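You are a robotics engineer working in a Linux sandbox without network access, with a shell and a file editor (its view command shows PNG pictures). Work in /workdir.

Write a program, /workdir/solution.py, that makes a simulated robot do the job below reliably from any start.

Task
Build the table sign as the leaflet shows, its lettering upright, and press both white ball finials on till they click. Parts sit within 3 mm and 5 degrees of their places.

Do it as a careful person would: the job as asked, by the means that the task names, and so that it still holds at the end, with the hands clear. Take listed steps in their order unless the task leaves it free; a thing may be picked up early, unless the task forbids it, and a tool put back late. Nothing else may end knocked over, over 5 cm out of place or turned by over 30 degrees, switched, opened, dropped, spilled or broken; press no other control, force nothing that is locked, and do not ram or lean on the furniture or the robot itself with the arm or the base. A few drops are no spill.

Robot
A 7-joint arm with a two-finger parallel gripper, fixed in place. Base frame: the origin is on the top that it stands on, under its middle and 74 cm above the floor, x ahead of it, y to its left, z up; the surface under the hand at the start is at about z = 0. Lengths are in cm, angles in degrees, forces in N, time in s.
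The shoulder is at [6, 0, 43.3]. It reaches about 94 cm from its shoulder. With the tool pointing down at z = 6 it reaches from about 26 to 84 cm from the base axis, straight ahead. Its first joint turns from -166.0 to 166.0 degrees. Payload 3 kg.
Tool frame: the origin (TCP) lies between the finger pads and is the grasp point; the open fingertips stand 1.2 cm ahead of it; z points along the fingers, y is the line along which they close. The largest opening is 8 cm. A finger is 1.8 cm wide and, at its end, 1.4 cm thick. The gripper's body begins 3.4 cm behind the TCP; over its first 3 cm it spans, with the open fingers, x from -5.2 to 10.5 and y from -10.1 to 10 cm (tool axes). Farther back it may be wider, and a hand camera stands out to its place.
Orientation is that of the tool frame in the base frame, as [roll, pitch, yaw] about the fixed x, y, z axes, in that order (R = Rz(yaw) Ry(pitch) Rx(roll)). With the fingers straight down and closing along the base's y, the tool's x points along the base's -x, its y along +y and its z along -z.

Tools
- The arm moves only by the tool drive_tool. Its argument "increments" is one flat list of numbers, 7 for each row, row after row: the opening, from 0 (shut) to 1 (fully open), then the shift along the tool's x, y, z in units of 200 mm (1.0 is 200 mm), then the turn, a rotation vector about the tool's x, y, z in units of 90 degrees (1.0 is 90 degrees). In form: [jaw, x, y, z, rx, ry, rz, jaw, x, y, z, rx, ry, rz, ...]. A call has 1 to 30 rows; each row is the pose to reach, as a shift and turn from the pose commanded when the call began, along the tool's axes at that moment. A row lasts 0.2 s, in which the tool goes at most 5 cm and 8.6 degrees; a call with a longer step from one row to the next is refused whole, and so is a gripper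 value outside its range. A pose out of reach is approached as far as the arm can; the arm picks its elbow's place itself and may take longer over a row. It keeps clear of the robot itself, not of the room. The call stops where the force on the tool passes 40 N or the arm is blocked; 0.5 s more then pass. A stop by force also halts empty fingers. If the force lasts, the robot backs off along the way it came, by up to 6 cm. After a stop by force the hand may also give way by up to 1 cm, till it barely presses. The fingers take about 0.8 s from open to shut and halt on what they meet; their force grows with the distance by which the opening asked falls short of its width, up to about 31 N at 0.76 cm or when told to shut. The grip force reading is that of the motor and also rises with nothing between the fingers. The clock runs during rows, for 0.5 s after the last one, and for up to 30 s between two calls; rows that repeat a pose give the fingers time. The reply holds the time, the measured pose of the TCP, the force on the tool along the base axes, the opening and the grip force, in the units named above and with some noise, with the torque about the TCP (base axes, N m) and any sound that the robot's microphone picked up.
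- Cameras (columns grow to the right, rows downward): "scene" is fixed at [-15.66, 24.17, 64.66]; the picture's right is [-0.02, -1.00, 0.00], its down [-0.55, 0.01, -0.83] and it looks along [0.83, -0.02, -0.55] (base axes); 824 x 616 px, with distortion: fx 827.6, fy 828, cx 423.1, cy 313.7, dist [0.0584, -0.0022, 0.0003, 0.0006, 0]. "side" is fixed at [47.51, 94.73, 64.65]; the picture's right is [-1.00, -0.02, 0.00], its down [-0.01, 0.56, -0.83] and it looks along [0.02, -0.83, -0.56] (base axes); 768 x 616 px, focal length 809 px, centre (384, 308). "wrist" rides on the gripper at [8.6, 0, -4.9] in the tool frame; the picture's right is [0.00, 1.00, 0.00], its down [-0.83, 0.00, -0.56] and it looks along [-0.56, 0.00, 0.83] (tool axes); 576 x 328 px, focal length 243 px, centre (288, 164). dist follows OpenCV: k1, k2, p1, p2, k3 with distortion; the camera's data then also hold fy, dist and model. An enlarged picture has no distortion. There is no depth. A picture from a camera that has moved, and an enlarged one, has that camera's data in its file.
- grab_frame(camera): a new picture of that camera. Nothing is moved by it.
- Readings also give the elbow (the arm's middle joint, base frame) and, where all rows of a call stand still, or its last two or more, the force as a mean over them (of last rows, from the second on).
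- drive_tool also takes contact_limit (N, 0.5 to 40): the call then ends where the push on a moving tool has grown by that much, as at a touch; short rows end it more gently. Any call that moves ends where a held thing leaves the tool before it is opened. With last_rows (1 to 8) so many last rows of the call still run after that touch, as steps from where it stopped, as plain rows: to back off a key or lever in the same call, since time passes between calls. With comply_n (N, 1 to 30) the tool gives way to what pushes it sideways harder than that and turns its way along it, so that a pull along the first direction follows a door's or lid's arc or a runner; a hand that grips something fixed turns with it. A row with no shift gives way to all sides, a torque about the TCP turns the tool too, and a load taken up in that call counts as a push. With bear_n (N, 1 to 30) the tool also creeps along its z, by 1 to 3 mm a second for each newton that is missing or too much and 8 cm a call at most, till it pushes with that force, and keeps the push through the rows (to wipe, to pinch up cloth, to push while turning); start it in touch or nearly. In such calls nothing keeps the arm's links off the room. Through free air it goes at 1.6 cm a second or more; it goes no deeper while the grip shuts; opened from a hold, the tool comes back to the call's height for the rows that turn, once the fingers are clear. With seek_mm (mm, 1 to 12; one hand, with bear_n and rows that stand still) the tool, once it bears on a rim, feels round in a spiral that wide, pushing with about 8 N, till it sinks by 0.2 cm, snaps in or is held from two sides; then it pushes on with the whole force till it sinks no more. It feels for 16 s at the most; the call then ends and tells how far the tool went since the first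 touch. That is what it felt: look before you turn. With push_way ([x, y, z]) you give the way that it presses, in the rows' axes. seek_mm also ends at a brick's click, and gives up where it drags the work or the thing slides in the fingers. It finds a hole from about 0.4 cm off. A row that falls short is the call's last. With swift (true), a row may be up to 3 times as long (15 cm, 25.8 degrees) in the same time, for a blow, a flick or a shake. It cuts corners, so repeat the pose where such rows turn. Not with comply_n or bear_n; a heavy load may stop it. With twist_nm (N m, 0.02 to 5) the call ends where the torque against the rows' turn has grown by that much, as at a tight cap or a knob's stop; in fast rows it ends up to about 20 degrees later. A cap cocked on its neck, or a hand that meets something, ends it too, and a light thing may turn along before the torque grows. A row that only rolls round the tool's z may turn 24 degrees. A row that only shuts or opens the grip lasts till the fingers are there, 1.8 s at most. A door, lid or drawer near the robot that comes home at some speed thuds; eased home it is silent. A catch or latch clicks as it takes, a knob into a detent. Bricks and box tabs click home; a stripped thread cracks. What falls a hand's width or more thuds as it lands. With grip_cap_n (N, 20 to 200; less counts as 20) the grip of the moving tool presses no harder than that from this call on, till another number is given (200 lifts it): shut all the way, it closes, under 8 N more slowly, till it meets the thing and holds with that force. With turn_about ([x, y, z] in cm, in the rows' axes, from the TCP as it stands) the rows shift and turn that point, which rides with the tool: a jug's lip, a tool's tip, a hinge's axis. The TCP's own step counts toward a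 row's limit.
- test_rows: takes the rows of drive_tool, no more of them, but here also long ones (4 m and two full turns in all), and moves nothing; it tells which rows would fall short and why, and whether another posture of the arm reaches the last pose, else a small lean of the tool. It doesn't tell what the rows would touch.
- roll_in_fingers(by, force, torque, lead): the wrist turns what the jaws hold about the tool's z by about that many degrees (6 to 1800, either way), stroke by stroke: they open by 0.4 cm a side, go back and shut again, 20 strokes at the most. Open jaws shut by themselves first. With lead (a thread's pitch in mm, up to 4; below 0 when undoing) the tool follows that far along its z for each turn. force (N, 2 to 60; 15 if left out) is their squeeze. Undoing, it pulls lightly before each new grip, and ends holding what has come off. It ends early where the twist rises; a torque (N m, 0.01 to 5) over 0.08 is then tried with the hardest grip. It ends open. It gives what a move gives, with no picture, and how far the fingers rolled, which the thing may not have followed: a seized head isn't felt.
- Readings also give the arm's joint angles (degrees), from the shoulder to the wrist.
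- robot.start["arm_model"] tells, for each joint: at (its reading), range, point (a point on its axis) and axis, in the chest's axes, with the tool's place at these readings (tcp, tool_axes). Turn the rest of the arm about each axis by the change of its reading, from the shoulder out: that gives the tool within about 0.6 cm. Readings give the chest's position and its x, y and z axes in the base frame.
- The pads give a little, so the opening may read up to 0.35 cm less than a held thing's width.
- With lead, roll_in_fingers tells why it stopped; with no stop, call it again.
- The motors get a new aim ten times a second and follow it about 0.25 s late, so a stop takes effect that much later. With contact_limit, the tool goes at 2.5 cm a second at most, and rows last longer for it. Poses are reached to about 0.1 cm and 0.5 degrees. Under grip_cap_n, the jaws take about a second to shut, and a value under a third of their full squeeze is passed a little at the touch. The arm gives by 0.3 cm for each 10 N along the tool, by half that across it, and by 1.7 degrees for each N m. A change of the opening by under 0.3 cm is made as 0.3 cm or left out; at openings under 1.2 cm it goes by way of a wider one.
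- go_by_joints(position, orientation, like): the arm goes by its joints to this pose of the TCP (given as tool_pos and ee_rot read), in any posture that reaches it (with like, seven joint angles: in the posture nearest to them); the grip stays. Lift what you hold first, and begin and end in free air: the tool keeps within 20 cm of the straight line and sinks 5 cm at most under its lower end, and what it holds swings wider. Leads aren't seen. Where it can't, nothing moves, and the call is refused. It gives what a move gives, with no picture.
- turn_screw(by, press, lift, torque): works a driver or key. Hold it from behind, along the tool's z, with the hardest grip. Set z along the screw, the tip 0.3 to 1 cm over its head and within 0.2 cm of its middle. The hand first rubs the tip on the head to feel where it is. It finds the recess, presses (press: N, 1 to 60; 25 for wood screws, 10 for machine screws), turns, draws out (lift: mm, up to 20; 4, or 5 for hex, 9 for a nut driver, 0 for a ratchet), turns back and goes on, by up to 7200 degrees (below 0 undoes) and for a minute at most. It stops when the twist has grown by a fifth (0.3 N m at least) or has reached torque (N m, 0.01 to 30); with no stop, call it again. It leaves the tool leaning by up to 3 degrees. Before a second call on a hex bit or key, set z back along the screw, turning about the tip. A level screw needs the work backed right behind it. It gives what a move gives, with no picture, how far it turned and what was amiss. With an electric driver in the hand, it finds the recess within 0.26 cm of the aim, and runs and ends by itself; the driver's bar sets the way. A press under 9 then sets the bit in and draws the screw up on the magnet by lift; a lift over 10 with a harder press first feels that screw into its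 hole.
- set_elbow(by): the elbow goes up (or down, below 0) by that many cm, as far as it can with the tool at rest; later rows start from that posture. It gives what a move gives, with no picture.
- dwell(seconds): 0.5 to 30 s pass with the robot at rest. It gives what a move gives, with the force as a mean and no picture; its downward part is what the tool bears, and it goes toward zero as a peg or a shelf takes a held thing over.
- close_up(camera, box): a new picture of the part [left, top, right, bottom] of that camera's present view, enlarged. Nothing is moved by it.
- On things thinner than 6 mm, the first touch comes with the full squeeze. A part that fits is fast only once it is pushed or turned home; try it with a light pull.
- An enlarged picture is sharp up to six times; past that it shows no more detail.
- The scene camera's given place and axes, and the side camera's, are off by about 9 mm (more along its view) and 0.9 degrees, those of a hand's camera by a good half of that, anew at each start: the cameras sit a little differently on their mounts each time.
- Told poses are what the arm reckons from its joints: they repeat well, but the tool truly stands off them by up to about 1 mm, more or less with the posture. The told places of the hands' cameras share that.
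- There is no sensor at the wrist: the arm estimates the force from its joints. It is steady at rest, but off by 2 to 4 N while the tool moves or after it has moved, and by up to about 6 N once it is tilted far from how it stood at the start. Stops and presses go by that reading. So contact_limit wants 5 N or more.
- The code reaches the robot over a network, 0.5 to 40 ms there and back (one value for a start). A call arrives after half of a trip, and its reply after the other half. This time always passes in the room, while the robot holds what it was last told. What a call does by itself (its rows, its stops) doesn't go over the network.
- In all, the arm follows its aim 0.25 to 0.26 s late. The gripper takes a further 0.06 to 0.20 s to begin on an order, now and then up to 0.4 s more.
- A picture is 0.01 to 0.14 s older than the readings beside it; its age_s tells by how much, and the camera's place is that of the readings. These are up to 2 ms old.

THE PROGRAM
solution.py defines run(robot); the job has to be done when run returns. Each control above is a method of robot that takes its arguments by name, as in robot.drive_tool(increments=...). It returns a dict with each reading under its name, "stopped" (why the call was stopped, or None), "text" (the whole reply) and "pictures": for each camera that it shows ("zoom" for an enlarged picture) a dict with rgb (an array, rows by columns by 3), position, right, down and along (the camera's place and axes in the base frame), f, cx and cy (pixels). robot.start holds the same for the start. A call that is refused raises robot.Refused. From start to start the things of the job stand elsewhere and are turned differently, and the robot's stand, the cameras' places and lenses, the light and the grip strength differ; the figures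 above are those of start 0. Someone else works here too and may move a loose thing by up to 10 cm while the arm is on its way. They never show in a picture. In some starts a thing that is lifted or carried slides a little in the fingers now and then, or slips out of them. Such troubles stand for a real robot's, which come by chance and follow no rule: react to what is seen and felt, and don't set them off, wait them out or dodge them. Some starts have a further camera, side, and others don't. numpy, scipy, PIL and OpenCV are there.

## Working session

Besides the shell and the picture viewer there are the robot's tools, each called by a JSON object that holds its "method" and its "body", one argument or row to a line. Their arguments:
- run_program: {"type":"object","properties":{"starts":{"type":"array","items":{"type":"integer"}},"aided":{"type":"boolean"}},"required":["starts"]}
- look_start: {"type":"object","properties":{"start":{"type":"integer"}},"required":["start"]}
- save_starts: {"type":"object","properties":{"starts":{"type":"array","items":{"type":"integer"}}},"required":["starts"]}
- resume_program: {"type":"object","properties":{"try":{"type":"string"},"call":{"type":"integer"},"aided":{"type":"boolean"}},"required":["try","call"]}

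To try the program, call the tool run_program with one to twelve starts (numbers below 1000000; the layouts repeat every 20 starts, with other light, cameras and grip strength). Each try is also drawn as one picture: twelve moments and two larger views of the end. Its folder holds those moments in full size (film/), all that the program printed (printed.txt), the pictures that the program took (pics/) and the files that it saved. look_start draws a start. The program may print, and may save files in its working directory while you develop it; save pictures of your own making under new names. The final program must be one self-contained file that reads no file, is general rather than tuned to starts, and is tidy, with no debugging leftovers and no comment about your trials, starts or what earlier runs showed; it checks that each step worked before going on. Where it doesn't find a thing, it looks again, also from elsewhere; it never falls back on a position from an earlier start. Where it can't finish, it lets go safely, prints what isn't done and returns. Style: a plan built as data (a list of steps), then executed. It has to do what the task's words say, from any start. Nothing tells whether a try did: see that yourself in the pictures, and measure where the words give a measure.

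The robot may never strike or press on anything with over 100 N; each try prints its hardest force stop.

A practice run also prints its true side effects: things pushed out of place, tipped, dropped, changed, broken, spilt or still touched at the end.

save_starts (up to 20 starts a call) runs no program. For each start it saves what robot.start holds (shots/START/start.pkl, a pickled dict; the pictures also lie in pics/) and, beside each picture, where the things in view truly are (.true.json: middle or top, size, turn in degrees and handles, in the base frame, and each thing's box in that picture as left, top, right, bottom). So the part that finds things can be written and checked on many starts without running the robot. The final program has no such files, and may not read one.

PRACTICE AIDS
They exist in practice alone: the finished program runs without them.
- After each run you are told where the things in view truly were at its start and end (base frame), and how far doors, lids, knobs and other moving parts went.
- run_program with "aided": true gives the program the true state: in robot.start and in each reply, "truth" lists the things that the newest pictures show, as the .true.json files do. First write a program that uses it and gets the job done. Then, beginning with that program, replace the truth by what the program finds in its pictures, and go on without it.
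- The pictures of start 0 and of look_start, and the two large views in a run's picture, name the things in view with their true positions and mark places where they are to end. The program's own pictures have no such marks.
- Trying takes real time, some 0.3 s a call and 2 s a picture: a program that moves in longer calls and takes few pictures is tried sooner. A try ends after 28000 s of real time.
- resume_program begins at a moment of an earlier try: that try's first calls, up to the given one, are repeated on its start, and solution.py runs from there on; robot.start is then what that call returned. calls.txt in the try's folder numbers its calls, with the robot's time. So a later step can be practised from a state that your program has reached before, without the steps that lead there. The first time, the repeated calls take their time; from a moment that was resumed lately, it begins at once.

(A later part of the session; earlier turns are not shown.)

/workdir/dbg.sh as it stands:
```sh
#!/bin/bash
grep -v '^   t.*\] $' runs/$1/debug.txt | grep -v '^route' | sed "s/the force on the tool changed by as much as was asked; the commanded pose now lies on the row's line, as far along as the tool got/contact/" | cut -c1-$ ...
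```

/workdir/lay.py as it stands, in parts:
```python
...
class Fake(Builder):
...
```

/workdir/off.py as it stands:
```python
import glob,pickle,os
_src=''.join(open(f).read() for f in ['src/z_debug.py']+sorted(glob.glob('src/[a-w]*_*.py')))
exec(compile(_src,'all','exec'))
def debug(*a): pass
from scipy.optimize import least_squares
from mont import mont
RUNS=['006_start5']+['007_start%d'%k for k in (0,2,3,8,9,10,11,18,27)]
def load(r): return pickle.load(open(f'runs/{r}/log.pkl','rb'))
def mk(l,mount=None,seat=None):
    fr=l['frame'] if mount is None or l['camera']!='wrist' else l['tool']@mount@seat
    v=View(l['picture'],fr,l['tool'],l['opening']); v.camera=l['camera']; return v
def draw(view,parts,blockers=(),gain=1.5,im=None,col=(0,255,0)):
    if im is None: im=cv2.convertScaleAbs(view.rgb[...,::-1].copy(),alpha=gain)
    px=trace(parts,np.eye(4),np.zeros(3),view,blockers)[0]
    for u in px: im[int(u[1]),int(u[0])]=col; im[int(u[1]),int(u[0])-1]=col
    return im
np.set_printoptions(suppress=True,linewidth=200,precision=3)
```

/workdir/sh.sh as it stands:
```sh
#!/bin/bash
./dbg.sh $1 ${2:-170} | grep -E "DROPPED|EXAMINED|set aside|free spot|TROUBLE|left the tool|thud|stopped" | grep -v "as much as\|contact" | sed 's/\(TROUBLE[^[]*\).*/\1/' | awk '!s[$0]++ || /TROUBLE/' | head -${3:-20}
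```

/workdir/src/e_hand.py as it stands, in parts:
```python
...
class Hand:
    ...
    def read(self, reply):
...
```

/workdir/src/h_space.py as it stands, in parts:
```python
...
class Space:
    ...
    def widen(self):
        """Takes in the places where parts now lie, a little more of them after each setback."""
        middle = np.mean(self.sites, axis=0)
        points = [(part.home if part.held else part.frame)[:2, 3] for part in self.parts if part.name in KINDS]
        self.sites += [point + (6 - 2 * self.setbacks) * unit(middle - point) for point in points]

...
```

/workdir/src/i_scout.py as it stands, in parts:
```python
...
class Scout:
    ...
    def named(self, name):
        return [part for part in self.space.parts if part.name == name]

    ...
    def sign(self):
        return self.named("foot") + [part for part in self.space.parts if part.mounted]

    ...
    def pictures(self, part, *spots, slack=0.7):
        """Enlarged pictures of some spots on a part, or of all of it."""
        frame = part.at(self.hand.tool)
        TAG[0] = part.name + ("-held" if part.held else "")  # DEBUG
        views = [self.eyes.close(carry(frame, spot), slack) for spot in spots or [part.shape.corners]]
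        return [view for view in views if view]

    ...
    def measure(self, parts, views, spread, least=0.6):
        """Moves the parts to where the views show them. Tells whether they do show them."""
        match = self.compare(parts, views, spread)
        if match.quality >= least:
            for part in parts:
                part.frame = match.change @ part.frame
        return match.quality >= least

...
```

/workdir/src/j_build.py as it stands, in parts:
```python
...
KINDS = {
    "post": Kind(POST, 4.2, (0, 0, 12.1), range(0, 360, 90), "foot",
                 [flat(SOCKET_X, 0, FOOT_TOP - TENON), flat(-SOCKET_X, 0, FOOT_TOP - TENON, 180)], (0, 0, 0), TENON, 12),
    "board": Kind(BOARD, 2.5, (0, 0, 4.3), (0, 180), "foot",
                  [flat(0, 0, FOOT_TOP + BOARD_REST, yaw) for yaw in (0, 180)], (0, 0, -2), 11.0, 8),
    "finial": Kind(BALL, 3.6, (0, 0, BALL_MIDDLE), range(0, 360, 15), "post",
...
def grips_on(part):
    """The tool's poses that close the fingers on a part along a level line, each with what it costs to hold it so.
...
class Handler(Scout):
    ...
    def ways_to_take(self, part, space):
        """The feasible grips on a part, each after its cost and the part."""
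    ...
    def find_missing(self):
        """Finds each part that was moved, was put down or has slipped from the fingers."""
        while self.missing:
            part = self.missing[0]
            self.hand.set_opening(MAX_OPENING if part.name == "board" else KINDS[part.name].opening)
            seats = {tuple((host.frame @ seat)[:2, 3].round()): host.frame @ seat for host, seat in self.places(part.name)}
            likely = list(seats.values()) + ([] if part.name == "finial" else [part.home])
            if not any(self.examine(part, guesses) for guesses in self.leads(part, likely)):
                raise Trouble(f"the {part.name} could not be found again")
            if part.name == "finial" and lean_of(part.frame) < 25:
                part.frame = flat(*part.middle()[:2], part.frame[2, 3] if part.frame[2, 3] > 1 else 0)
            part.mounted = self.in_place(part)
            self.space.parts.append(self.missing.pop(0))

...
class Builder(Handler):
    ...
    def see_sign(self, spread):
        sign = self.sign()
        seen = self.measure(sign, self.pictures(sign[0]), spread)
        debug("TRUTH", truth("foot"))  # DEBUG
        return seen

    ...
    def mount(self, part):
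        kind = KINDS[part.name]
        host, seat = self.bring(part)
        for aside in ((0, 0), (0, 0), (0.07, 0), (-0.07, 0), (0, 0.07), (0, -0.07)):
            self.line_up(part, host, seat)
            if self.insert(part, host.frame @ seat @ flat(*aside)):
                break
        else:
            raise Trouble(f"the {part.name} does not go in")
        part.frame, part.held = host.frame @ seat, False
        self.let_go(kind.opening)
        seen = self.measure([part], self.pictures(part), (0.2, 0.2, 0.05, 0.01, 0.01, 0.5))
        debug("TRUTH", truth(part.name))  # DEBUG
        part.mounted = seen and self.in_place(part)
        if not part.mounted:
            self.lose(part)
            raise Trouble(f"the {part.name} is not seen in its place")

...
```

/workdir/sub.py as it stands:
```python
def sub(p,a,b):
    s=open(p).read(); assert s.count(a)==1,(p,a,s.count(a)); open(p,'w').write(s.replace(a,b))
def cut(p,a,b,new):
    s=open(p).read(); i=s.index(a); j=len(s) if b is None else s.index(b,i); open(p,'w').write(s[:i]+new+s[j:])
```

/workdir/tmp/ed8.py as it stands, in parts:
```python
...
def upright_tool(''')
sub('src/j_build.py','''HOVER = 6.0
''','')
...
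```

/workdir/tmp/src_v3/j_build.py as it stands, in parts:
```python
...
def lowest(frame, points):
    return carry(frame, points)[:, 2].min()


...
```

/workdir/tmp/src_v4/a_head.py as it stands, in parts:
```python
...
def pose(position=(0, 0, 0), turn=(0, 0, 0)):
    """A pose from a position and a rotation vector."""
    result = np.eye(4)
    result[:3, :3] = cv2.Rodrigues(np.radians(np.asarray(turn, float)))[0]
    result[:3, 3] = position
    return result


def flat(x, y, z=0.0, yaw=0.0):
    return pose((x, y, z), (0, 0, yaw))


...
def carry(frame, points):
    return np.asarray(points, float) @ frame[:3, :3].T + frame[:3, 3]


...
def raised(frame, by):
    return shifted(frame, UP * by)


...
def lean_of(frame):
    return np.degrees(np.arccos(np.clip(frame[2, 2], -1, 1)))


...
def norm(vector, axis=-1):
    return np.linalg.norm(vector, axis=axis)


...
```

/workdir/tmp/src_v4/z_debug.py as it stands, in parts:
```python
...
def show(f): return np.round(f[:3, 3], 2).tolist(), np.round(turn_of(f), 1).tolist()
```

```bash
cd /workdir; cat > tmp/ed9.py <<'E'
from sub import *
sub('src/j_build.py','seen = self.measure(sign, self.pictures(sign[0]), spread)','seen = self.measure(sign, self.pictures(sign[0]), spread, 0.6 if len(sign) < 4 else 0.45)')
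sub('src/j_build.py','((0, 0), (0, 0), (0.07, 0), (-0.07, 0), (0, 0.07), (0, -0.07))','((0, 0), (-0.06, 0), (0, 0), (0.06, 0), (0, 0.07), (0, -0.07), (-0.1, 0))')
E
PYTHONPATH=. python3 tmp/ed9.py; ./build.sh; cp -r src tmp/src_v5
```

```text
(no output)
```

{"method": "run_program", "body": {
  "starts": [502,506,509,514,519,505,515,222,500,511,432,457]
}}

```text
start 502: the program ran to its end; ended at 612 s after 391 calls; force stops 0; side effects: none; picture: runs/036_start502/film.png
truly, at the start (base frame, cm): terrazzo sign foot middle [42.1, -17.1, 1.6], turned -22.0 degrees; grooved post middle [57.5, -20.3, 8.0], turned -90.0 degrees; grooved post middle [57.5, -26.7, 8.0], turned -90.0 degrees; treats chalkboard middle [22.0, -32.5, 7.2], turned -180.0 degrees; white ball finial middle [10.9, -29.5, 1.1], turned 143.0 degrees; white ball finial middle [26.5, -10.5, 1.1], turned 149.0 degrees
truly, at the end (base frame, cm): terrazzo sign foot middle [42.1, -17.1, 1.6], turned -22.0 degrees; grooved post middle [35.9, -14.5, 8.7], turned 157.0 degrees; grooved post middle [48.2, -19.6, 8.7], turned -23.0 degrees; treats chalkboard middle [42.1, -17.1, 9.2], turned 158.0 degrees; white ball finial middle [48.7, -19.8, 16.1], turned 173.0 degrees; white ball finial middle [35.5, -14.3, 16.1], turned 157.0 degrees; leaflet middle [54.9, -50.3, 13.3], turned -170.0 degrees
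The sign is built.

start 506: the program ran to its end; ended at 867 s after 523 calls; force stops 0; side effects: none; picture: runs/036_start506/film.png
truly, at the start (base frame, cm): terrazzo sign foot middle [22.5, 41.1, 1.6], turned 11.0 degrees; grooved post middle [20.3, 57.5, 8.0], turned 0.0 degrees; grooved post middle [26.7, 57.5, 8.0], turned 0.0 degrees; treats chalkboard middle [32.5, 22.0, 7.2], turned -90.0 degrees; white ball finial middle [16.8, 29.8, 1.1], turned 44.0 degrees; white ball finial middle [28.7, 31.2, 1.1], turned -136.0 degrees
truly, at the end (base frame, cm): terrazzo sign foot middle [22.5, 41.1, 1.6], turned 11.0 degrees; grooved post middle [16.0, 39.8, 8.7], turned -169.0 degrees; grooved post middle [29.1, 42.5, 8.7], turned 12.0 degrees; treats chalkboard middle [22.7, 41.1, 9.2], turned -168.0 degrees; white ball finial middle [29.8, 42.6, 16.1], turned -33.0 degrees; white ball finial middle [15.5, 39.7, 16.1], turned 0.0 degrees; leaflet middle [55.8, 56.7, 13.3], turned -90.0 degrees
Setback while trying to put the second finial on: the finial is not in the fingers.
Setback while trying to put the second finial on: the finial is not in the fingers.
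The sign is built.

start 509: the program ran to its end; ended at 570 s after 365 calls; force stops 0; side effects: none; picture: runs/036_start509/film.png
truly, at the start (base frame, cm): terrazzo sign foot middle [40.5, 15.8, 1.6], turned -101.0 degrees; grooved post middle [58.5, 29.8, 8.0], turned -45.0 degrees; grooved post middle [63.1, 25.3, 8.0], turned -45.0 degrees; treats chalkboard middle [42.1, -3.9, 7.2], turned -135.0 degrees; white ball finial middle [28.8, 7.5, 1.1], turned 18.0 degrees; white ball finial middle [47.9, 5.2, 1.1], turned -49.0 degrees
truly, at the end (base frame, cm): terrazzo sign foot middle [40.5, 15.8, 1.6], turned -101.0 degrees; grooved post middle [39.3, 9.3, 8.7], turned -103.0 degrees; grooved post middle [41.8, 22.4, 8.7], turned 80.0 degrees; treats chalkboard middle [40.5, 15.8, 9.2], turned -101.0 degrees; white ball finial middle [41.9, 22.9, 16.1], turned -36.0 degrees; white ball finial middle [39.2, 8.8, 16.1], turned 80.0 degrees; leaflet middle [61.6, -4.6, 13.3], turned -132.0 degrees; yellow letter block middle [16.3, -9.9, 1.5], turned -45.0 degrees; pink letter block middle [20.7, -15.1, 1.5], turned -135.0 degrees
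The sign is built.

start 514: the program ran to its end; ended at 523 s after 375 calls; force stops 0; side effects: none; picture: runs/036_start514/film.png
truly, at the start (base frame, cm): terrazzo sign foot middle [13.2, 44.3, 1.6], turned -160.0 degrees; grooved post middle [15.3, 77.5, 8.0], turned 0.0 degrees; grooved post middle [21.7, 77.5, 8.0], turned 0.0 degrees; treats chalkboard middle [27.5, 42.0, 7.2], turned -90.0 degrees; white ball finial middle [10.3, 80.2, 1.1], turned -124.0 degrees; white ball finial middle [1.4, 54.8, 1.1], turned 15.0 degrees
truly, at the end (base frame, cm): terrazzo sign foot middle [13.2, 44.3, 1.6], turned -160.0 degrees; grooved post middle [7.0, 42.1, 8.7], turned -160.0 degrees; grooved post middle [19.5, 46.6, 8.7], turned 19.0 degrees; treats chalkboard middle [13.3, 44.3, 9.2], turned -160.0 degrees; white ball finial middle [6.5, 41.9, 16.1], turned -40.0 degrees; white ball finial middle [20.0, 46.8, 16.1], turned -55.0 degrees; pink letter block middle [20.3, 19.0, 1.5], turned -90.0 degrees; yellow letter block middle [13.5, 19.5, 1.5], turned 0.0 degrees; red letter block middle [20.7, 13.0, 1.5], turned 90.0 degrees; purple letter block middle [14.0, 13.2, 1.5], turned -90.0 degrees
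The sign is built.

start 519: the program ran to its end; ended at 443 s after 292 calls; force stops 0; side effects: none; picture: runs/036_start519/film.png
truly, at the start (base frame, cm): terrazzo sign foot middle [9.6, 42.2, 1.6], turned -58.0 degrees; grooved post middle [15.3, 67.5, 8.0], turned 0.0 degrees; grooved post middle [21.7, 67.5, 8.0], turned 0.0 degrees; treats chalkboard middle [27.5, 32.0, 7.2], turned -90.0 degrees; white ball finial middle [32.4, 57.4, 1.1], turned -10.0 degrees; white ball finial middle [24.0, 36.3, 1.1], turned -76.0 degrees
truly, at the end (base frame, cm): terrazzo sign foot middle [9.6, 42.2, 1.6], turned -58.0 degrees; grooved post middle [13.1, 36.5, 8.7], turned -58.0 degrees; grooved post middle [6.1, 47.8, 8.7], turned 122.0 degrees; treats chalkboard middle [9.6, 42.1, 9.2], turned -59.0 degrees; white ball finial middle [5.8, 48.3, 16.1], turned 78.0 degrees; white ball finial middle [13.3, 36.0, 16.1], turned 16.0 degrees; yellow letter block middle [13.5, 9.5, 1.5], turned 0.0 degrees; pink letter block middle [20.3, 9.0, 1.5], turned -90.0 degrees; leaflet middle [49.4, 51.7, 13.3], turned -90.0 degrees
The sign is built.

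start 505: the program ran to its end; ended at 513 s after 329 calls; force stops 0; side effects: none; picture: runs/036_start505/film.png
truly, at the start (base frame, cm): terrazzo sign foot middle [15.5, 56.9, 1.6], turned -144.0 degrees; grooved post middle [20.3, 77.5, 8.0], turned 0.0 degrees; grooved post middle [26.7, 77.5, 8.0], turned 0.0 degrees; treats chalkboard middle [32.5, 42.0, 7.2], turned -90.0 degrees; white ball finial middle [19.1, 69.6, 1.1], turned 70.0 degrees; white ball finial middle [24.7, 30.8, 1.1], turned -38.0 degrees
truly, at the end (base frame, cm): terrazzo sign foot middle [15.5, 56.9, 1.6], turned -144.0 degrees; grooved post middle [20.9, 60.9, 8.7], turned 37.0 degrees; grooved post middle [10.2, 53.0, 8.7], turned -143.0 degrees; treats chalkboard middle [15.6, 57.0, 9.2], turned -144.0 degrees; white ball finial middle [9.8, 52.7, 16.1], turned 51.0 degrees; white ball finial middle [21.3, 61.2, 16.1], turned 94.0 degrees; leaflet middle [50.9, 74.6, 13.3], turned -79.0 degrees
The sign is built.

start 515: the program ran to its end; ended at 446 s after 292 calls; force stops 0; side effects: none; picture: runs/036_start515/film.png
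truly, at the start (base frame, cm): terrazzo sign foot middle [14.0, 46.7, 1.6], turned 175.0 degrees; grooved post middle [15.3, 62.5, 8.0], turned 0.0 degrees; grooved post middle [21.7, 62.5, 8.0], turned 0.0 degrees; treats chalkboard middle [27.5, 27.0, 7.2], turned -90.0 degrees; white ball finial middle [29.1, 47.8, 1.1], turned 19.0 degrees; white ball finial middle [-0.6, 45.0, 1.1], turned -21.0 degrees; leaflet middle [47.0, 50.4, 13.3], turned -98.0 degrees
truly, at the end (base frame, cm): terrazzo sign foot middle [14.0, 46.7, 1.6], turned 175.0 degrees; grooved post middle [7.4, 47.2, 8.7], turned 175.0 degrees; grooved post middle [20.7, 46.1, 8.7], turned -3.0 degrees; treats chalkboard middle [14.1, 46.7, 9.2], turned 175.0 degrees; white ball finial middle [6.9, 47.3, 16.1], turned -139.0 degrees; white ball finial middle [21.2, 46.1, 16.1], turned -172.0 degrees; leaflet middle [47.0, 50.4, 13.3], turned -98.0 degrees
The sign is built.

start 222: the program ran to its end; ended at 619 s after 378 calls; force stops 0; side effects: none; picture: runs/036_start222/film.png
truly, at the start (base frame, cm): terrazzo sign foot middle [42.1, -17.1, 1.6], turned -22.0 degrees; grooved post middle [57.5, -20.3, 8.0], turned -90.0 degrees; grooved post middle [57.5, -26.7, 8.0], turned -90.0 degrees; treats chalkboard middle [22.0, -32.5, 7.2], turned -180.0 degrees; white ball finial middle [10.9, -29.5, 1.1], turned 143.0 degrees; white ball finial middle [26.5, -10.5, 1.1], turned 149.0 degrees
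truly, at the end (base frame, cm): terrazzo sign foot middle [42.1, -17.1, 1.6], turned -22.0 degrees; grooved post middle [44.0, -0.4, 0.9], turned -121.0 degrees; grooved post middle [48.2, -19.6, 8.7], turned -22.0 degrees; treats chalkboard middle [22.0, -32.5, 7.2], turned -180.0 degrees; white ball finial middle [10.9, -29.5, 1.1], turned 143.0 degrees; white ball finial middle [56.1, -0.6, 1.1], turned 166.0 degrees
Setback while trying to stand the second post in the foot: the post does not come up.
Setback while trying to stand the second post in the foot: the hand has no room to move the post.
Setback while trying to stand the second post in the foot: the hand has no room to move the post.
Setback while trying to stand the second post in the foot: the hand has no room to move the post.
Setback while trying to stand the second post in the foot: the hand has no room to move the post.
Setback while trying to stand the second post in the foot: the hand has no room to move the post.
Setback while trying to stand the second post in the foot: the hand has no room to move the post.
Setback while trying to stand the second post in the foot: the hand has no room to move the post.
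Setback while trying to stand the second post in the foot: the hand has no room to move the post.
Setback while trying to stand the second post in the foot: the hand has no room to move the post.
Not done: stand the second post in the foot; slide the board down the grooves; put the first finial on; have the first finial click home; put the second finial on; have the second finial click home; check the finished sign.

start 500: the program ran to its end; ended at 491 s after 305 calls; force stops 0; side effects: none; picture: runs/036_start500/film.png
truly, at the start (base frame, cm): terrazzo sign foot middle [52.2, 25.7, 1.6], turned 105.0 degrees; grooved post middle [69.2, 40.4, 8.0], turned -45.0 degrees; grooved post middle [73.7, 35.9, 8.0], turned -45.0 degrees; treats chalkboard middle [52.7, 6.7, 7.2], turned -135.0 degrees; white ball finial middle [39.9, 17.5, 1.1], turned 147.0 degrees; white ball finial middle [67.5, 28.8, 1.1], turned 121.0 degrees; leaflet middle [77.7, 8.7, 13.3], turned -132.0 degrees; pink letter block middle [31.3, -4.5, 1.5], turned -135.0 degrees; yellow letter block middle [26.9, 0.7, 1.5], turned -45.0 degrees; red letter block middle [27.4, -9.0, 1.5], turned 45.0 degrees; purple letter block middle [22.8, -4.1, 1.5], turned -135.0 degrees
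truly, at the end (base frame, cm): terrazzo sign foot middle [52.2, 25.7, 1.6], turned 105.0 degrees; grooved post middle [53.9, 19.3, 8.7], turned -76.0 degrees; grooved post middle [50.6, 32.2, 8.7], turned 105.0 degrees; treats chalkboard middle [46.7, 13.1, 2.0], turned -138.0 degrees; white ball finial middle [39.9, 17.5, 1.1], turned 147.0 degrees; white ball finial middle [67.5, 28.8, 1.1], turned 121.0 degrees
Setback while trying to stand the first post in the foot: the post is not in the fingers.
Setback while trying to slide the board down the grooves: the board is not in the fingers.
Setback while trying to slide the board down the grooves: the hand has no room to take and mount the board.
Setback while trying to slide the board down the grooves: the hand has no room to take and mount the board.
Setback while trying to slide the board down the grooves: the hand has no room to take and mount the board.
Setback while trying to slide the board down the grooves: the hand has no room to take and mount the board.
Setback while trying to slide the board down the grooves: the hand has no room to take and mount the board.
Setback while trying to slide the board down the grooves: the hand has no room to take and mount the board.
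Setback while trying to slide the board down the grooves: the hand has no room to take and mount the board.
Setback while trying to slide the board down the grooves: the hand has no room to take and mount the board.
Setback while trying to slide the board down the grooves: the hand has no room to take and mount the board.
Not done: slide the board down the grooves; put the first finial on; have the first finial click home; put the second finial on; have the second finial click home; check the finished sign.

start 511: the program ran to its end; ended at 929 s after 532 calls; force stops 0; side effects: none; picture: runs/036_start511/film.png
truly, at the start (base frame, cm): terrazzo sign foot middle [2.3, 70.7, 1.6], turned 115.0 degrees; grooved post middle [15.3, 72.5, 8.0], turned 0.0 degrees; grooved post middle [21.7, 72.5, 8.0], turned 0.0 degrees; treats chalkboard middle [27.5, 37.0, 7.2], turned -90.0 degrees; white ball finial middle [36.7, 38.2, 1.1], turned -58.0 degrees; white ball finial middle [6.1, 44.2, 1.1], turned -39.0 degrees; pink letter block middle [20.3, 14.0, 1.5], turned -90.0 degrees; yellow letter block middle [13.5, 14.5, 1.5], turned 0.0 degrees; red letter block middle [20.7, 8.0, 1.5], turned 90.0 degrees; purple letter block middle [14.0, 8.2, 1.5], turned -90.0 degrees
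truly, at the end (base frame, cm): terrazzo sign foot middle [2.3, 70.7, 1.6], turned 115.0 degrees; grooved post middle [5.2, 64.7, 8.7], turned -65.0 degrees; grooved post middle [-0.5, 76.8, 8.7], turned 115.0 degrees; treats chalkboard middle [2.4, 70.7, 9.2], turned -65.0 degrees; white ball finial middle [5.4, 64.3, 16.1], turned 8.0 degrees; white ball finial middle [-0.7, 77.2, 16.1], turned 161.0 degrees
Setback while trying to stand the second post in the foot: the post's groove faces the other way.
Setback while trying to put the first finial on: the finial is not in the fingers.
Setback while trying to put the first finial on: the finial is not in the fingers.
Setback while trying to check the finished sign: not all parts are seen in their places.
Setback while trying to check the finished sign: not all parts are seen in their places.
The sign is built.

start 432: the program ran to its end; ended at 1638 s after 939 calls; force stops 0; side effects: none; picture: runs/036_start432/film.png
truly, at the start (base frame, cm): terrazzo sign foot middle [8.1, 58.8, 1.6], turned 175.0 degrees; grooved post middle [15.3, 72.5, 8.0], turned 0.0 degrees; grooved post middle [21.7, 72.5, 8.0], turned 0.0 degrees; treats chalkboard middle [27.5, 37.0, 7.2], turned -90.0 degrees; white ball finial middle [38.3, 27.7, 1.1], turned -143.0 degrees; white ball finial middle [28.4, 64.8, 1.1], turned -31.0 degrees; yellow letter block middle [13.5, 14.5, 1.5], turned 0.0 degrees; pink letter block middle [20.3, 14.0, 1.5], turned -90.0 degrees
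truly, at the end (base frame, cm): terrazzo sign foot middle [8.1, 58.8, 1.6], turned 175.0 degrees; grooved post middle [1.5, 59.4, 8.7], turned 175.0 degrees; grooved post middle [14.8, 58.3, 8.7], turned -6.0 degrees; treats chalkboard middle [8.1, 58.9, 9.2], turned -5.0 degrees; white ball finial middle [1.0, 59.4, 16.1], turned -169.0 degrees; white ball finial middle [15.3, 58.3, 16.1], turned -5.0 degrees; leaflet middle [49.5, 60.7, 13.3], turned -94.0 degrees
Setback while trying to stand the second post in the foot: the post is not in the fingers.
Setback while trying to put the first finial on: the finial is not in the fingers.
Setback while trying to put the first finial on: there is no free way for the arm.
Setback while trying to put the first finial on: there is no free way for the arm.
Setback while trying to put the first finial on: the finial is not in the fingers.
The sign is built.

start 457: the program ran to its end; ended at 564 s after 347 calls; force stops 0; side effects: none; picture: runs/036_start457/film.png
truly, at the start (base frame, cm): terrazzo sign foot middle [3.1, 58.8, 1.6], turned 86.0 degrees; grooved post middle [15.3, 72.5, 8.0], turned 0.0 degrees; grooved post middle [21.7, 72.5, 8.0], turned 0.0 degrees; treats chalkboard middle [27.5, 37.0, 7.2], turned -90.0 degrees; white ball finial middle [19.7, 40.2, 1.1], turned 32.0 degrees; white ball finial middle [13.5, 56.0, 1.1], turned 158.0 degrees
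truly, at the end (base frame, cm): terrazzo sign foot middle [3.1, 58.8, 1.6], turned 86.0 degrees; grooved post middle [3.6, 65.4, 8.7], turned 85.0 degrees; grooved post middle [2.7, 52.1, 8.7], turned -94.0 degrees; treats chalkboard middle [3.1, 58.8, 9.2], turned -94.0 degrees; white ball finial middle [3.6, 65.9, 16.1], turned -34.0 degrees; white ball finial middle [2.6, 51.6, 16.1], turned 101.0 degrees
Setback while trying to put the first finial on: the finial is not where it was seen.
The sign is built.
```

```bash
cd /workdir; for k in 222 500 511 432 506; do echo "## $k"; ./sh.sh 036_start$k 200 14; done
```

```text
## 222
free spot [56. -1.  0.] 15.87357283927431 1.0
set aside 12 pick slant 20 handle 1.7 put slant 20 lean 0 -> 0
EXAMINED finial q 0.82 [56.04 -0.67  1.19] lean 2 [(50, 38), (45, 41), (2, 65)] 
   t 320.7 p [57.54, -20.24, 17.39] F [1.1, -0.6, -2.2] w 0.42 q [-28, 33, 9, 110, -14, 57, -9] ['stopped in row 5: the held thing left the tool; the commanded pose is now the measured one']
TROUBLE the post does not come up  
EXAMINED post q 0.20 [ 55.24 -19.57   7.64] lean 1 [(1, -193)] 
EXAMINED post q 0.91 [ 66.99 -22.93   0.95] lean 90 [(90, 373), (90, 511), (90, 560)] 
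free spot [44. -0.  0.] 10.862116793668434 1.0
set aside 111 pick slant 10 handle 6.1 put slant 10 lean 90 -> 90
EXAMINED post q 0.93 [44.09 -0.2   0.73] lean 90 [(90, 587)] 
free spot [41.  2.  0.] 13.232668301404392 0.9479166666666666
TROUBLE the hand has no room to move the post  
free spot [41.  4.  0.] 14.8589387584251 0.8958333333333334
TROUBLE the hand has no room to move the post  
## 500
   t 120.6 p [73.59, 35.93, 17.78] F [0.8, 0.7, 0.2] w 0.0 q [30, 58, -4, 66, 4, 56, 71] ['stopped in row 5: the held thing left the tool; the commanded pose is now the measured one']
TROUBLE the post is not in the fingers  
EXAMINED post q 0.89 [73.69 35.93  7.96] lean 0 [(0, 339)] 
   t 317.4 p [52.69, 6.73, 27.96] F [0.6, -0.1, -0.7] w 0.0 q [43, 5, -34, 136, -4, 47, -32] ['stopped in row 5: the held thing left the tool; the commanded pose is now the measured one']
TROUBLE the board is not in the fingers  
EXAMINED board q 0.22 [52.52  6.88  3.64] lean 4 [(4, -252)] 
EXAMINED board q 0.85 [46.7  13.12  1.98] lean 92 [(92, 660)] 
TROUBLE the hand has no room to take and mount the board  
TROUBLE the hand has no room to take and mount the board  
TROUBLE the hand has no room to take and mount the board  
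TROUBLE the hand has no room to take and mount the board  
TROUBLE the hand has no room to take and mount the board  
TROUBLE the hand has no room to take and mount the board  
TROUBLE the hand has no room to take and mount the board  
## 511
TROUBLE the post's groove faces the other way  
   t 352.8 p [14.97, 70.21, 21.82] F [-1.5, 1.8, 1.5] w 0.0 q [83, 40, -1, 93, 7, 42, -64] ['heard: thud', 'stopped in row 17: the held thing left the tool; the commanded pose is now the measured one'
TROUBLE the finial is not in the fingers  
EXAMINED finial q 0.87 [27.24 52.98  1.19] lean 4 [(50, 35), (53, 44), (4, 75)] 
   t 457.6 p [14.2, 61.08, 21.48] F [0.7, 0.9, 1.1] w 0.0 q [86, 33, -3, 104, -1, 53, -11] ['heard: thud', 'stopped in row 11: the held thing left the tool; the commanded pose is now the measured one'
TROUBLE the finial is not in the fingers  
EXAMINED finial q 0.81 [23.04 65.86  0.96] lean 101 [(54, 46), (5, 37), (101, 96)] 
free spot [23. 56.  0.] 12.514837903399098 1.0
set aside 56 pick slant 20 handle 1.0 put slant 50 lean 101 -> 32
EXAMINED finial q 0.83 [24.59 55.9   1.19] lean 1 [(73, 38), (51, 31), (1, 69)] 
TROUBLE not all parts are seen in their places  
TROUBLE not all parts are seen in their places  
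## 432
   t 207.5 p [7.12, 64.86, 32.25] F [0.6, 0.2, 1.2] w 0.0 q [76, 24, 14, 102, -6, 54, -10] ['heard: thud', 'stopped in row 21: the held thing left the tool; the commanded pose is now the measured one'
TROUBLE the post is not in the fingers  
EXAMINED post q 0.91 [ 7.95 61.63  4.24] lean 90 [(90, 137), (90, 402), (90, 479)] 
free spot [-1. 40.  0.] 15.242155825899701 1.0
set aside 44 pick slant 30 handle 12.1 put slant 60 lean 90 -> 0
EXAMINED post q 0.91 [-1.04 40.42  7.18] lean 0 [(0, 431)] 
   t 575.5 p [26.35, 62.9, 20.97] F [0.1, 1.9, 0.2] w 0.0 q [92, 40, -24, 96, 25, 53, 22] ['heard: thud', 'stopped in row 11: the held thing left the tool; the commanded pose is now the measured one']
TROUBLE the finial is not in the fingers  
EXAMINED finial q 0.85 [-1.61 77.36  1.1 ] lean 122 [(57, 77), (122, 146), (122, 145)] 
free spot [-4. 40.  0.] 15.76072114879262 1.0
set aside 80 pick slant 20 handle 0.8 put slant 50 lean 122 -> 63
EXAMINED finial q 0.84 [-4.14 39.33  1.1 ] lean 88 [(4, 29), (88, 106), (88, 105)] 
set aside 59 pick slant 5 handle 1.2 put slant 50 lean 88 -> 39
EXAMINED finial q 0.91 [-2.44 37.44  0.88] lean 180 [(51, 46), (3, 80), (180, 169)] 
## 506
free spot [-1. 50.  0.] 13.806155118830482 1.0
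set aside 9 pick slant 20 handle 1.7 put slant 20 lean 0 -> 0
EXAMINED finial q 0.88 [-0.57 49.59  1.18] lean 2 [(50, 43), (47, 41), (2, 74)] 
   t 477.9 p [28.53, 31.31, 6.68] F [3.2, 0.0, -0.3] w 0.0 q [51, 31, 3, 143, 52, 22, -162] ['stopped in row 5: the held thing left the tool; the commanded pose is now the measured one']
TROUBLE the finial is not in the fingers  
EXAMINED finial q 0.80 [31.39 31.74  1.14] lean 89 [(49, 31), (77, 60), (89, 93)] 
set aside 54 pick slant 11 handle 1.2 put slant 50 lean 89 -> 29
EXAMINED finial q 0.90 [-0.09 50.06  1.18] lean 3 [(48, 42), (46, 43), (3, 77)] 
TROUBLE the finial is not in the fingers  
EXAMINED finial q 0.87 [-1.67 57.67  1.18] lean 5 [(51, 49), (51, 47), (5, 74)] 
```

View /workdir/runs/036_start222/film.png

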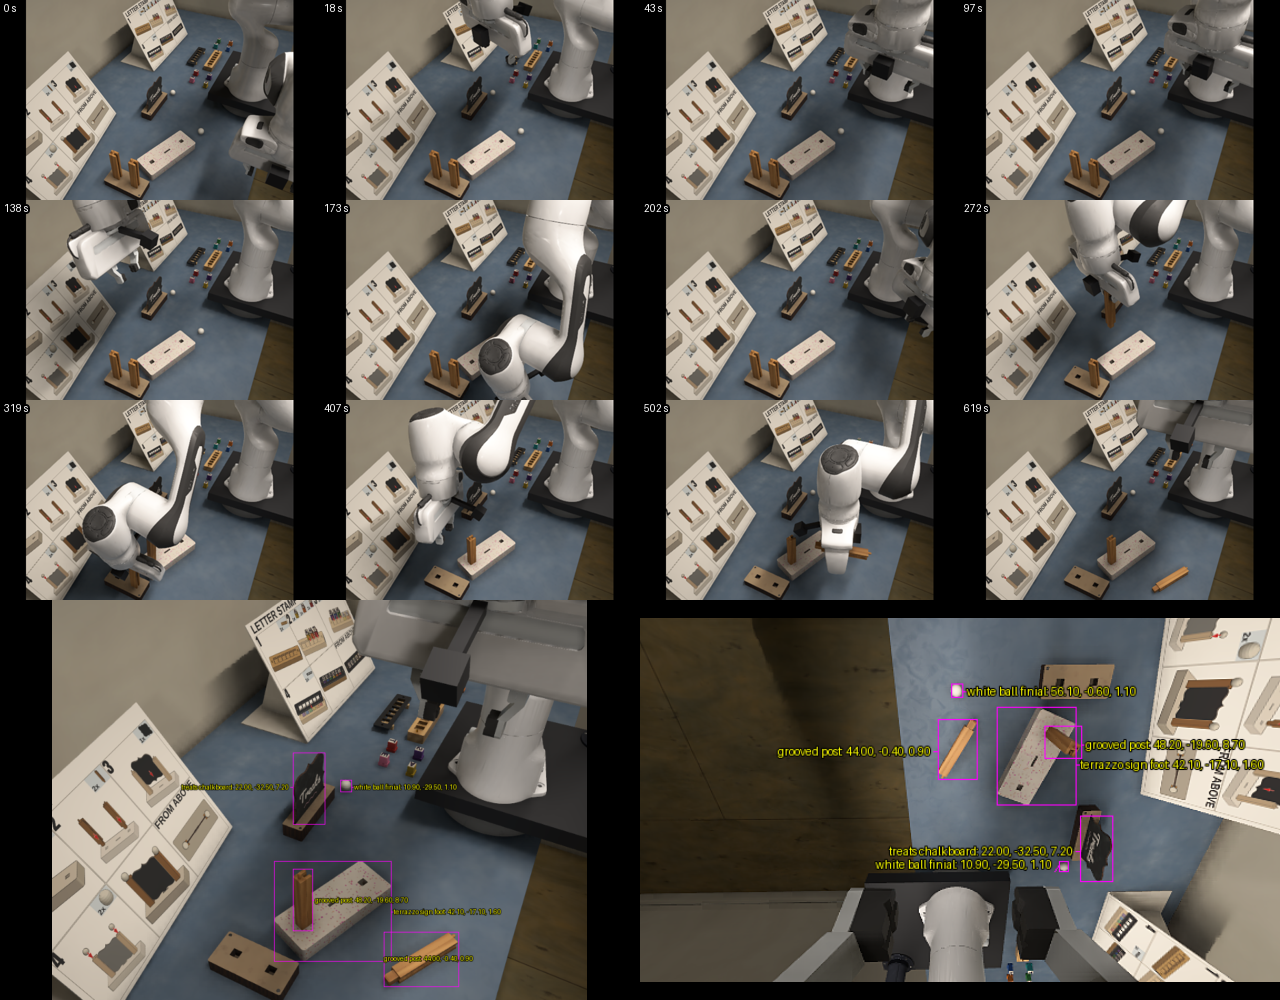

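```bash
cd /workdir; ./dbg.sh 036_start222 200 | grep -B3 "EXAMINED post q 0.93"; ./dbg.sh 036_start222 200 | grep "^fit \['\(foot\|leaflet\|rack\|easel\)" | head -8;  cat lay.py | head -50; cat tmp/t.py
```

```text
fit ['post']  q 0.88 [-0.14 -0.22 -0.  ] [-0.  0.  0.] -> ([50.22, -4.15, 0.75], [52.5, -91.2, -91.4]) n409 L58
fit ['post']  q 0.96 [-0.01 -0.   -0.  ] [-0.  0.  0.] -> ([50.36, -3.93, 0.75], [52.5, -91.2, -91.4]) n399 L58
fit ['post']  q 0.93 [ 0.01  0.   -0.02] [-0.2  0.3  0.1] -> ([50.37, -3.92, 0.73], [52.2, -91.1, -91.3]) n1220 L58
EXAMINED post q 0.93 [44.09 -0.2   0.73] lean 90 [(90, 587)] 
fit ['foot']  q 0.99 [0.03 0.12 0.01] [-0.  -0.   1.6] -> ([42.03, -17.07, 0.01], [-0.0, 0.0, 157.6]) n222 L6
fit ['rack', 'post', 'post']  q 0.78 [ 0.24  0.11 -0.  ] [-0.  0.  0.] -> ([57.44, -23.49, -0.0], [0.0, 0.0, 90.0]) n692 L7
fit ['easel', 'board']  q 0.30 [-0.14  0.17  0.  ] [ 0. -0.  0.] -> ([39.86, -43.43, 0.0], [0.0, -0.0, 10.0]) n619 L8
fit ['easel', 'board']  q 0.92 [0.   0.37 0.  ] [ 0.  0. -0.] -> ([22.0, -32.43, 0.0], [0.0, 0.0, -0.0]) n417 L9
fit ['leaflet']  q 0.98 [0.03 0.23 0.01] [ 0.  -0.   1.1] -> ([54.83, -50.37, 0.01], [0.0, 0.0, -169.9]) n238 L11
fit ['leaflet']  q 0.41 [0.16 0.02 0.  ] [0.  0.  0.9] -> ([61.96, -49.18, 0.0], [-0.0, 0.0, -170.1]) n161 L11
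fit ['leaflet']  q 0.17 [ 0.16 -0.24 -0.  ] [ 0.  -0.   1.1] -> ([54.26, -16.54, -0.0], [0.0, -0.0, -22.9]) n286 L11
fit ['leaflet']  q 0.04 [-0.14  0.   -0.  ] [ 0.   0.  -0.2] -> ([89.66, -15.6, -0.0], [0.0, -0.0, 89.8]) n145 L11
exec(open('off.py').read())
import re,ast
def parse(d):
    parts={}; L=[]; balls=[]; sites=[]
    for l in open(d+'/debug.txt'):
        if l.startswith('===== keep'): break
        m=re.match(r"fit (\[.*?\])  q ([\d.]+) .* -> (\(.*\)) n(\d+)",l)
        if not m: continue
        n=ast.literal_eval(m[1])[0]; q=float(m[2]); f=pose(*ast.literal_eval(m[3]))
        if n in('foot','rack','easel') and q>=0.7 and n not in parts: parts[n]=f
        if n=='leaflet' and q>=0.55 and all(norm((f-g)[:2,3])>20 for g in L): L.append(f)
        if n=='finial' and q>=0.7: balls.append(f)
    return parts,L,balls[:2]
class Fake(Builder):
    def __init__(self,d):
        s=pickle.load(open('shots/0/start.pkl','rb'))
        self.arm=Arm(s); self.space=Space(self.arm); self.missing=[]
        class E: pass
        self.eyes=E(); self.eyes.seat=inverse(Hand.__new__(Hand).__class__ and (lambda h:(h.read(s),h.tool)[1])(type('H',(Hand,),dict(__init__=lambda x:setattr(x,'clicks',0)))()))@camera_pose(s['pictures']['wrist'])
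        parts,L,balls=parse(d)
        for n,f in parts.items():
            self.space.parts+=[Part(a,b,f@c) for a,b,c in GROUPS[n]]; self.space.sites.append(f[:2,3])
        self.space.parts+=[Part('leaflet',LEAFLET,f) for f in L]+[Part('finial',BALL,f) for f in balls]
        self.space.sites+=[f[:2,3] for f in balls]
        self.bearing=heading(parts['foot'][:3,3]-self.arm.base)
        for a in (0,-28,28): self.vantage(self.bearing+a,38)
LAY={k%20:d for d in sorted(glob.glob('runs/018_start*')+glob.glob('runs/021_start*')+glob.glob('runs/02[89]_start*')) for k in [int(d.split('start')[1])] if '===== keep' in open(d+'/debug.txt').read()}
exec(open('lay.py').read())
s=pickle.load(open('shots/337/start.pkl','rb')); a=Arm(s); print(a.chain(np.array([s['joint angles']]))[2][0][5], sorted(LAY))
import time
for k in sorted(LAY):
    b=Fake(LAY[k]); out=[]
    for ball in b.named('finial'):
        t=time.time(); now=b.ways_to_take(ball,b.space); later=b.ways_to_take(ball,b.foreseen())
        out.append('r%2.0f now %4.1f/%3d later %4.1f/%3d'%(norm(ball.frame[:2,3]-(6,0)),min([w[0] for w in now],default=99),len(now),min([w[0] for w in later],default=99),len(later)))
    print(k,*out,'%.1f'%(time.time()-t),sep=' | ')
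```

```bash
cd /workdir; cat > tmp/t2.py <<'E'
exec(open('lay.py').read())
b=Fake('runs/036_start222')
b.space.sites.append(np.array([53,-6.]))
foot=b.named('foot')[0]
P=b.named('post'); P[0].frame=foot.frame@KINDS['post'].seats[1]; P[0].mounted=True
B=b.named('finial'); print([show(x.frame) for x in B]); 
min(B,key=lambda x:norm(x.frame[:2,3]-(26,-10))).frame=flat(56,-0.7)
for z in (0.73,0.9):
  P[1].frame=pose([50.37, -3.92, z], [52.2, -91.1, -91.3])
  b.space.widen()
  print(z,len(list(grips_on(P[1]))),len(b.ways_to_take(P[1],b.space)), carry(P[1].frame,(0,0,12.1)))
E
python3 tmp/t2.py
```

```text
[([26.7, -10.64, -0.0], [0.0, 0.0, 0.0]), ([10.9, -29.23, -0.0], [0.0, 0.0, 0.0])]
0.73 10 0 [39.956  2.24   0.729]
0.9 70 33 [39.956  2.24   0.899]
```

```bash
cd /workdir; for d in runs/01[5-9]_start* runs/021_start* runs/028_start* runs/029_start* runs/036_start*; do n=$(grep -c "held thing left" $d/debug.txt 2>/dev/null); [ "$n" != "0" ] && echo "$(basename $d) $(grep -o 'TROUBLE the [a-z]* \(is not in the fingers\|does not come up\)' $d/debug.txt | awk '{printf "%s ", $3}')"; done; ls -d runs/01[5-9]_start* runs/021_start* runs/028_start* runs/029_start* runs/036_start* | wc -l
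```

```text
015_start15 board finial 
017_start1 post post 
017_start12 post post 
017_start9 post post post 
018_start104 post board 
018_start108 board finial finial finial 
018_start114 finial 
019_start102 
029_start222 finial 
029_start225 post post post 
036_start222 post 
036_start432 post finial finial 
036_start500 post board 
036_start506 finial finial 
036_start511 finial finial 
71grep: runs/019_start102/debug.txt: No such file or directory
```

View /workdir/runs/036_start500/film.png

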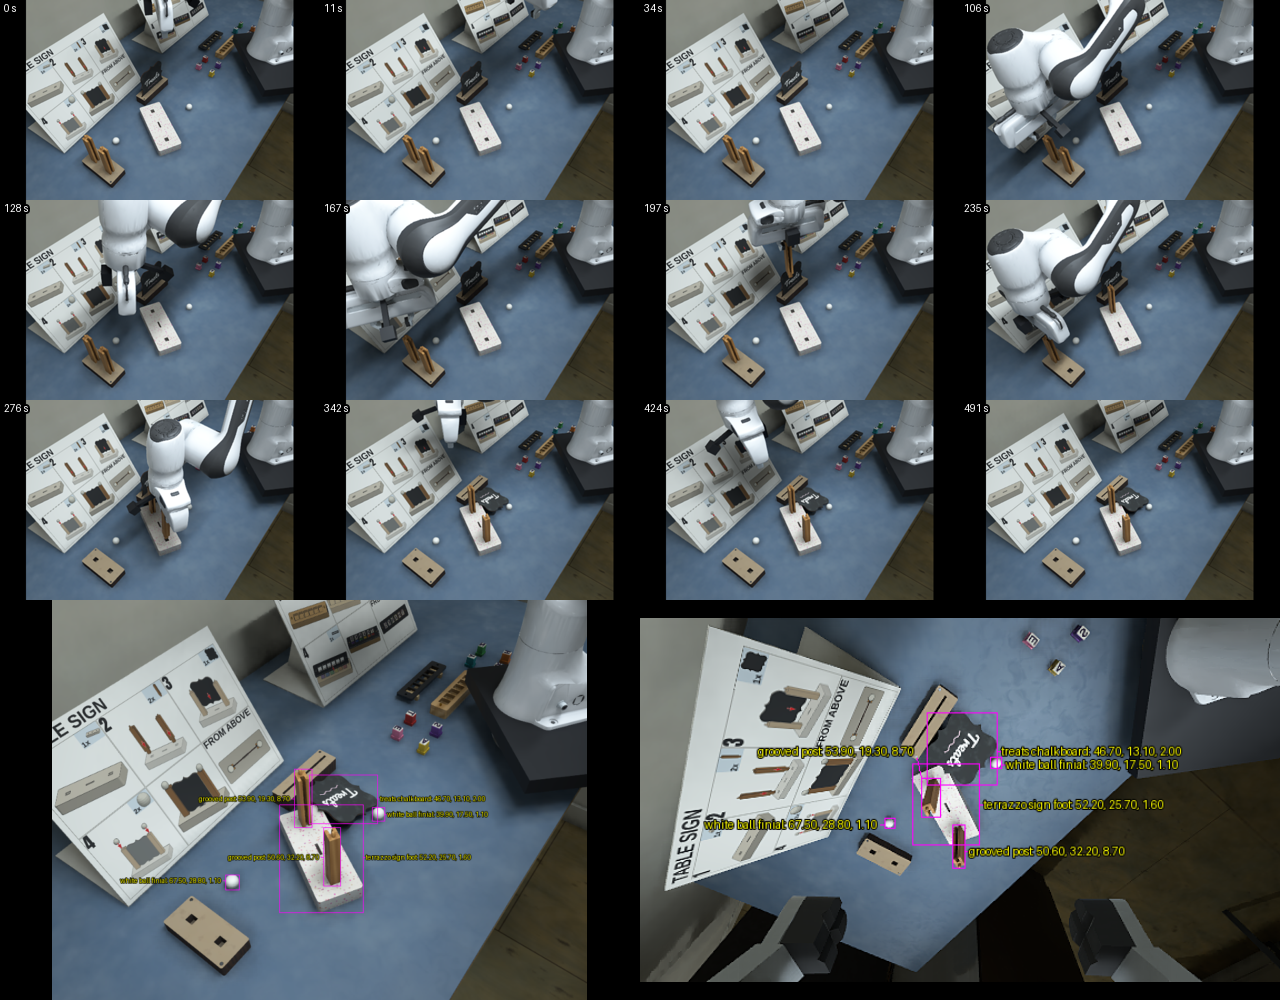

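```bash
cd /workdir; cat > tmp/ed10.py <<'E'
from sub import *
sub('src/j_build.py','''            if part.name == "finial" and lean_of(part.frame) < 25:
''','''            part.frame = raised(part.frame, max(0.0, -lowest(part.frame, part.shape.corners)))
            if part.name == "finial" and lean_of(part.frame) < 25:
''')
E
PYTHONPATH=. python3 tmp/ed10.py; cat x9.py; cat y5.py; cat bd.py | head -40; grep -h "held thing left" runs/015_start15/debug.txt runs/018_start104/debug.txt runs/018_start108/debug.txt | cut -c1-60
```

```text
# deliberate drop of the board on its way, then pictures
class Done(BaseException): pass
def drop_on_way(self, part):
    hand = self.hand
    rnd = np.random.default_rng(int(abs(ROBOT[0].start["tool_pos"][0]) * 100) + len(LOG))
    places, costs = self.place_costs(part.name, [inverse(part.frame)])
    host, seat = places[costs.argmin()]
    place = host.frame @ seat
    goal = raised(place, 20 - lowest(place, part.shape.corners)) @ inverse(part.frame)
    across, down = self.space.route(hand.joints, hand.aim, goal, hand.opening, part)
    poses = thinned([hand.aim, *self.arm.chain(between(across, 1))[0]])
    k = int(rnd.uniform(0.15, 1.0) * len(poses))
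    k = min(k, 25)
    steps = [inverse(hand.aim) @ p for p in poses[:k + 3]]
    rows = [[0.0 if i < k else 0.1, *(s[:3, 3] / 20), *(turn_of(s) / 90)] for i, s in enumerate(steps)]
    hand.read(ROBOT[0].drive_tool(increments=np.ravel(rows).tolist()))
    hand.rest()
    hand.jaw = 0.2
    hand.drive([hand.aim] * 3)
    hand.set_opening(0)
    ROBOT[0].dwell(seconds=1.5)
    debug("DROPPED", k, len(poses), hand.tool[:3, 3].round(), truth("", "scene"))
_bring = Builder.bring
def bring(self, part):
    if part.name == "board":
        drop_on_way(self, part)
        self.lose(part)
        import pickle
        pickle.dump(dict(parts=[(p.name, p.frame, p.mounted, p.home) for p in self.space.parts], missing=[(p.name, p.frame, p.mounted, p.home) for p in self.missing],
                         sites=self.space.sites, mount=self.eyes.mount, seat=self.eyes.seat, bearing=self.bearing, first=len(LOG), joints=self.hand.joints), open("state.pkl", "wb"))
        ROBOT[0].dwell(seconds=0.77)
        middle = part.middle() * (1, 1, 0) + 3 * UP
        self.around(middle, self.eyes.whole)
        t = truth("board", "wrist") or truth("board", "scene")
        debug("BOARD", t)
        if t:
            c = np.array(t[0][1])
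            self.around(c, lambda: self.eyes.close(c + box((-8, 8), (-8, 8), (0,)), 1.5))
        save_log()
        raise Done
    return _bring(self, part)
Builder.bring = bring
_run = run
def run(robot):
    try: _run(robot)
    except Done: pass

def run(robot):
    b = restore(robot); hand = b.hand
    board = Part("board", BOARD, np.array(%s))
    b.space.parts.append(board); b.missing = []
    easel = b.named("easel")[0].frame
    if carry(inverse(easel), board.frame[:3, 3])[1] < 0: easel = easel @ flat(0, 0, 0, 180)
    tip = carry(inverse(easel) @ board.frame, (0, 0, 6.48))
    wall = easel @ flat(tip[0], 2.225)
    def tool_at(r, h, yaw, lean=4):
        spin = pose(turn=(-lean, 0, 0)) @ upright_tool((0, 0, 0), yaw)
        side = np.sign(spin[1, 1])
        return wall @ pose((0, r, h)) @ spin @ pose((0, -4 * side, -1.2))
    costs = [b.space.costs([[tool_at(r, h, yaw) for r, h in ((15, 6), (15, 0.3), (9, 9), (4, 9))]], 8, board)[0] for yaw in (0, 180)]
    yaw = (0, 180)[int(np.argmin(costs))]
    debug("costs", costs, "tip", tip, [tool_at(15, 0, yaw)[:3, 3].round(2)])
    hand.set_opening(8)
    r = tip[1] - 2.225 + 1.0
    b.travel(tool_at(r, 6, yaw))
    hand.go(tool_at(r, 1, yaw)); hand.rest()
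    hand.feel(tool_at(r, -0.5, yaw), 0.1, 5); hand.rest()
    def where():
        return carry(inverse(wall) @ hand.tool, (0, 4 * np.sign((inverse(wall) @ hand.tool)[1, 1]), 1.2))
    h = where()[2] + 0.08
    debug("table", where())
    hand.go(tool_at(r, h, yaw)); hand.rest()
    hand.feel(tool_at(11, h, yaw), 0.2, 8); hand.rest()
    R = where()[1]
    debug("wall", where(), truth("board"))
    b.eyes.whole()
    for a, c in ((0, 12), (12, 30), (30, 45)):
        way = hand.aim[:3, :3].T @ -wall[:3, 1]
        ok = hand.drive([tool_at(R * np.cos(p), h + R * np.sin(p), yaw) for p in np.radians(np.linspace(a, c, 10)[1:])], bear_n=8, push_way=way.tolist())
        debug("arc", c, ok, where(), norm(where()[1:]), truth("board"))
        b.eyes.whole()
    hand.rest()
    for r, z in ((7, 8.8), (5.5, 9.2), (4.2, 9.5)):
        hand.feel(tool_at(r, z, yaw), 0.3, 12); hand.rest()
        debug("on", where(), truth("board")); b.eyes.whole()
    hand.set_opening(0); hand.rest()
    debug("shut", hand.opening, truth("board")); b.eyes.whole()
    hand.go(raised(hand.aim, 5), 1); hand.rest()
    debug("up", hand.opening, truth("board")); b.eyes.whole()
    save_log()
exec(open('off.py').read())
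import ast
KS=(0,1,2,3,5,6,7,8,9,10,12,15)
SH=dict(plinth=PLINTH,mast=MAST,foot=FOOT,rack=RACK,easel=EASEL,post=POST,board=BOARD,finial=BALL,leaflet=LEAFLET)
def case(k,run='022'):
    d=f'runs/{run}_start{k}'; st=pickle.load(open(d+'/state.pkl','rb')); L=pickle.load(open(d+'/log.pkl','rb'))[st['first']:]
    parts=[Part(n,SH[n],f) for n,f,m,h in st['parts']]
    t=ast.literal_eval([l for l in open(d+'/debug.txt') if l.startswith('BOARD')][0][6:])[0]
    return st,parts,[mk(l) for l in L[:3]],[mk(l) for l in L[3:]],t
   t 209.7 p [27.45, 26.98, 16.46] F [0.8, 0.7, -1.1] w 0.0 
   t 323.3 p [-0.67, 45.01, 5.95] F [0.2, 0.2, -1.2] w 0.0 q
   t 94.8 p [57.8, 38.57, 32.22] F [-0.7, 0.6, -1.4] w 0.0 q
   t 379.3 p [48.17, 19.97, 30.69] F [0.7, 0.4, -0.5] w 0.0 
   t 223.6 p [35.07, -3.89, 16.55] F [2.3, -0.2, -0.8] w 0.0
   t 360.0 p [34.23, -11.41, 5.32] F [0.8, 0.4, -2.6] w 0.0 
   t 563.8 p [40.46, 34.59, 30.91] F [0.6, 2.0, 1.0] w 0.0 q
   t 649.8 p [31.91, 32.86, 6.36] F [3.1, 1.6, -0.9] w 0.0 q
```

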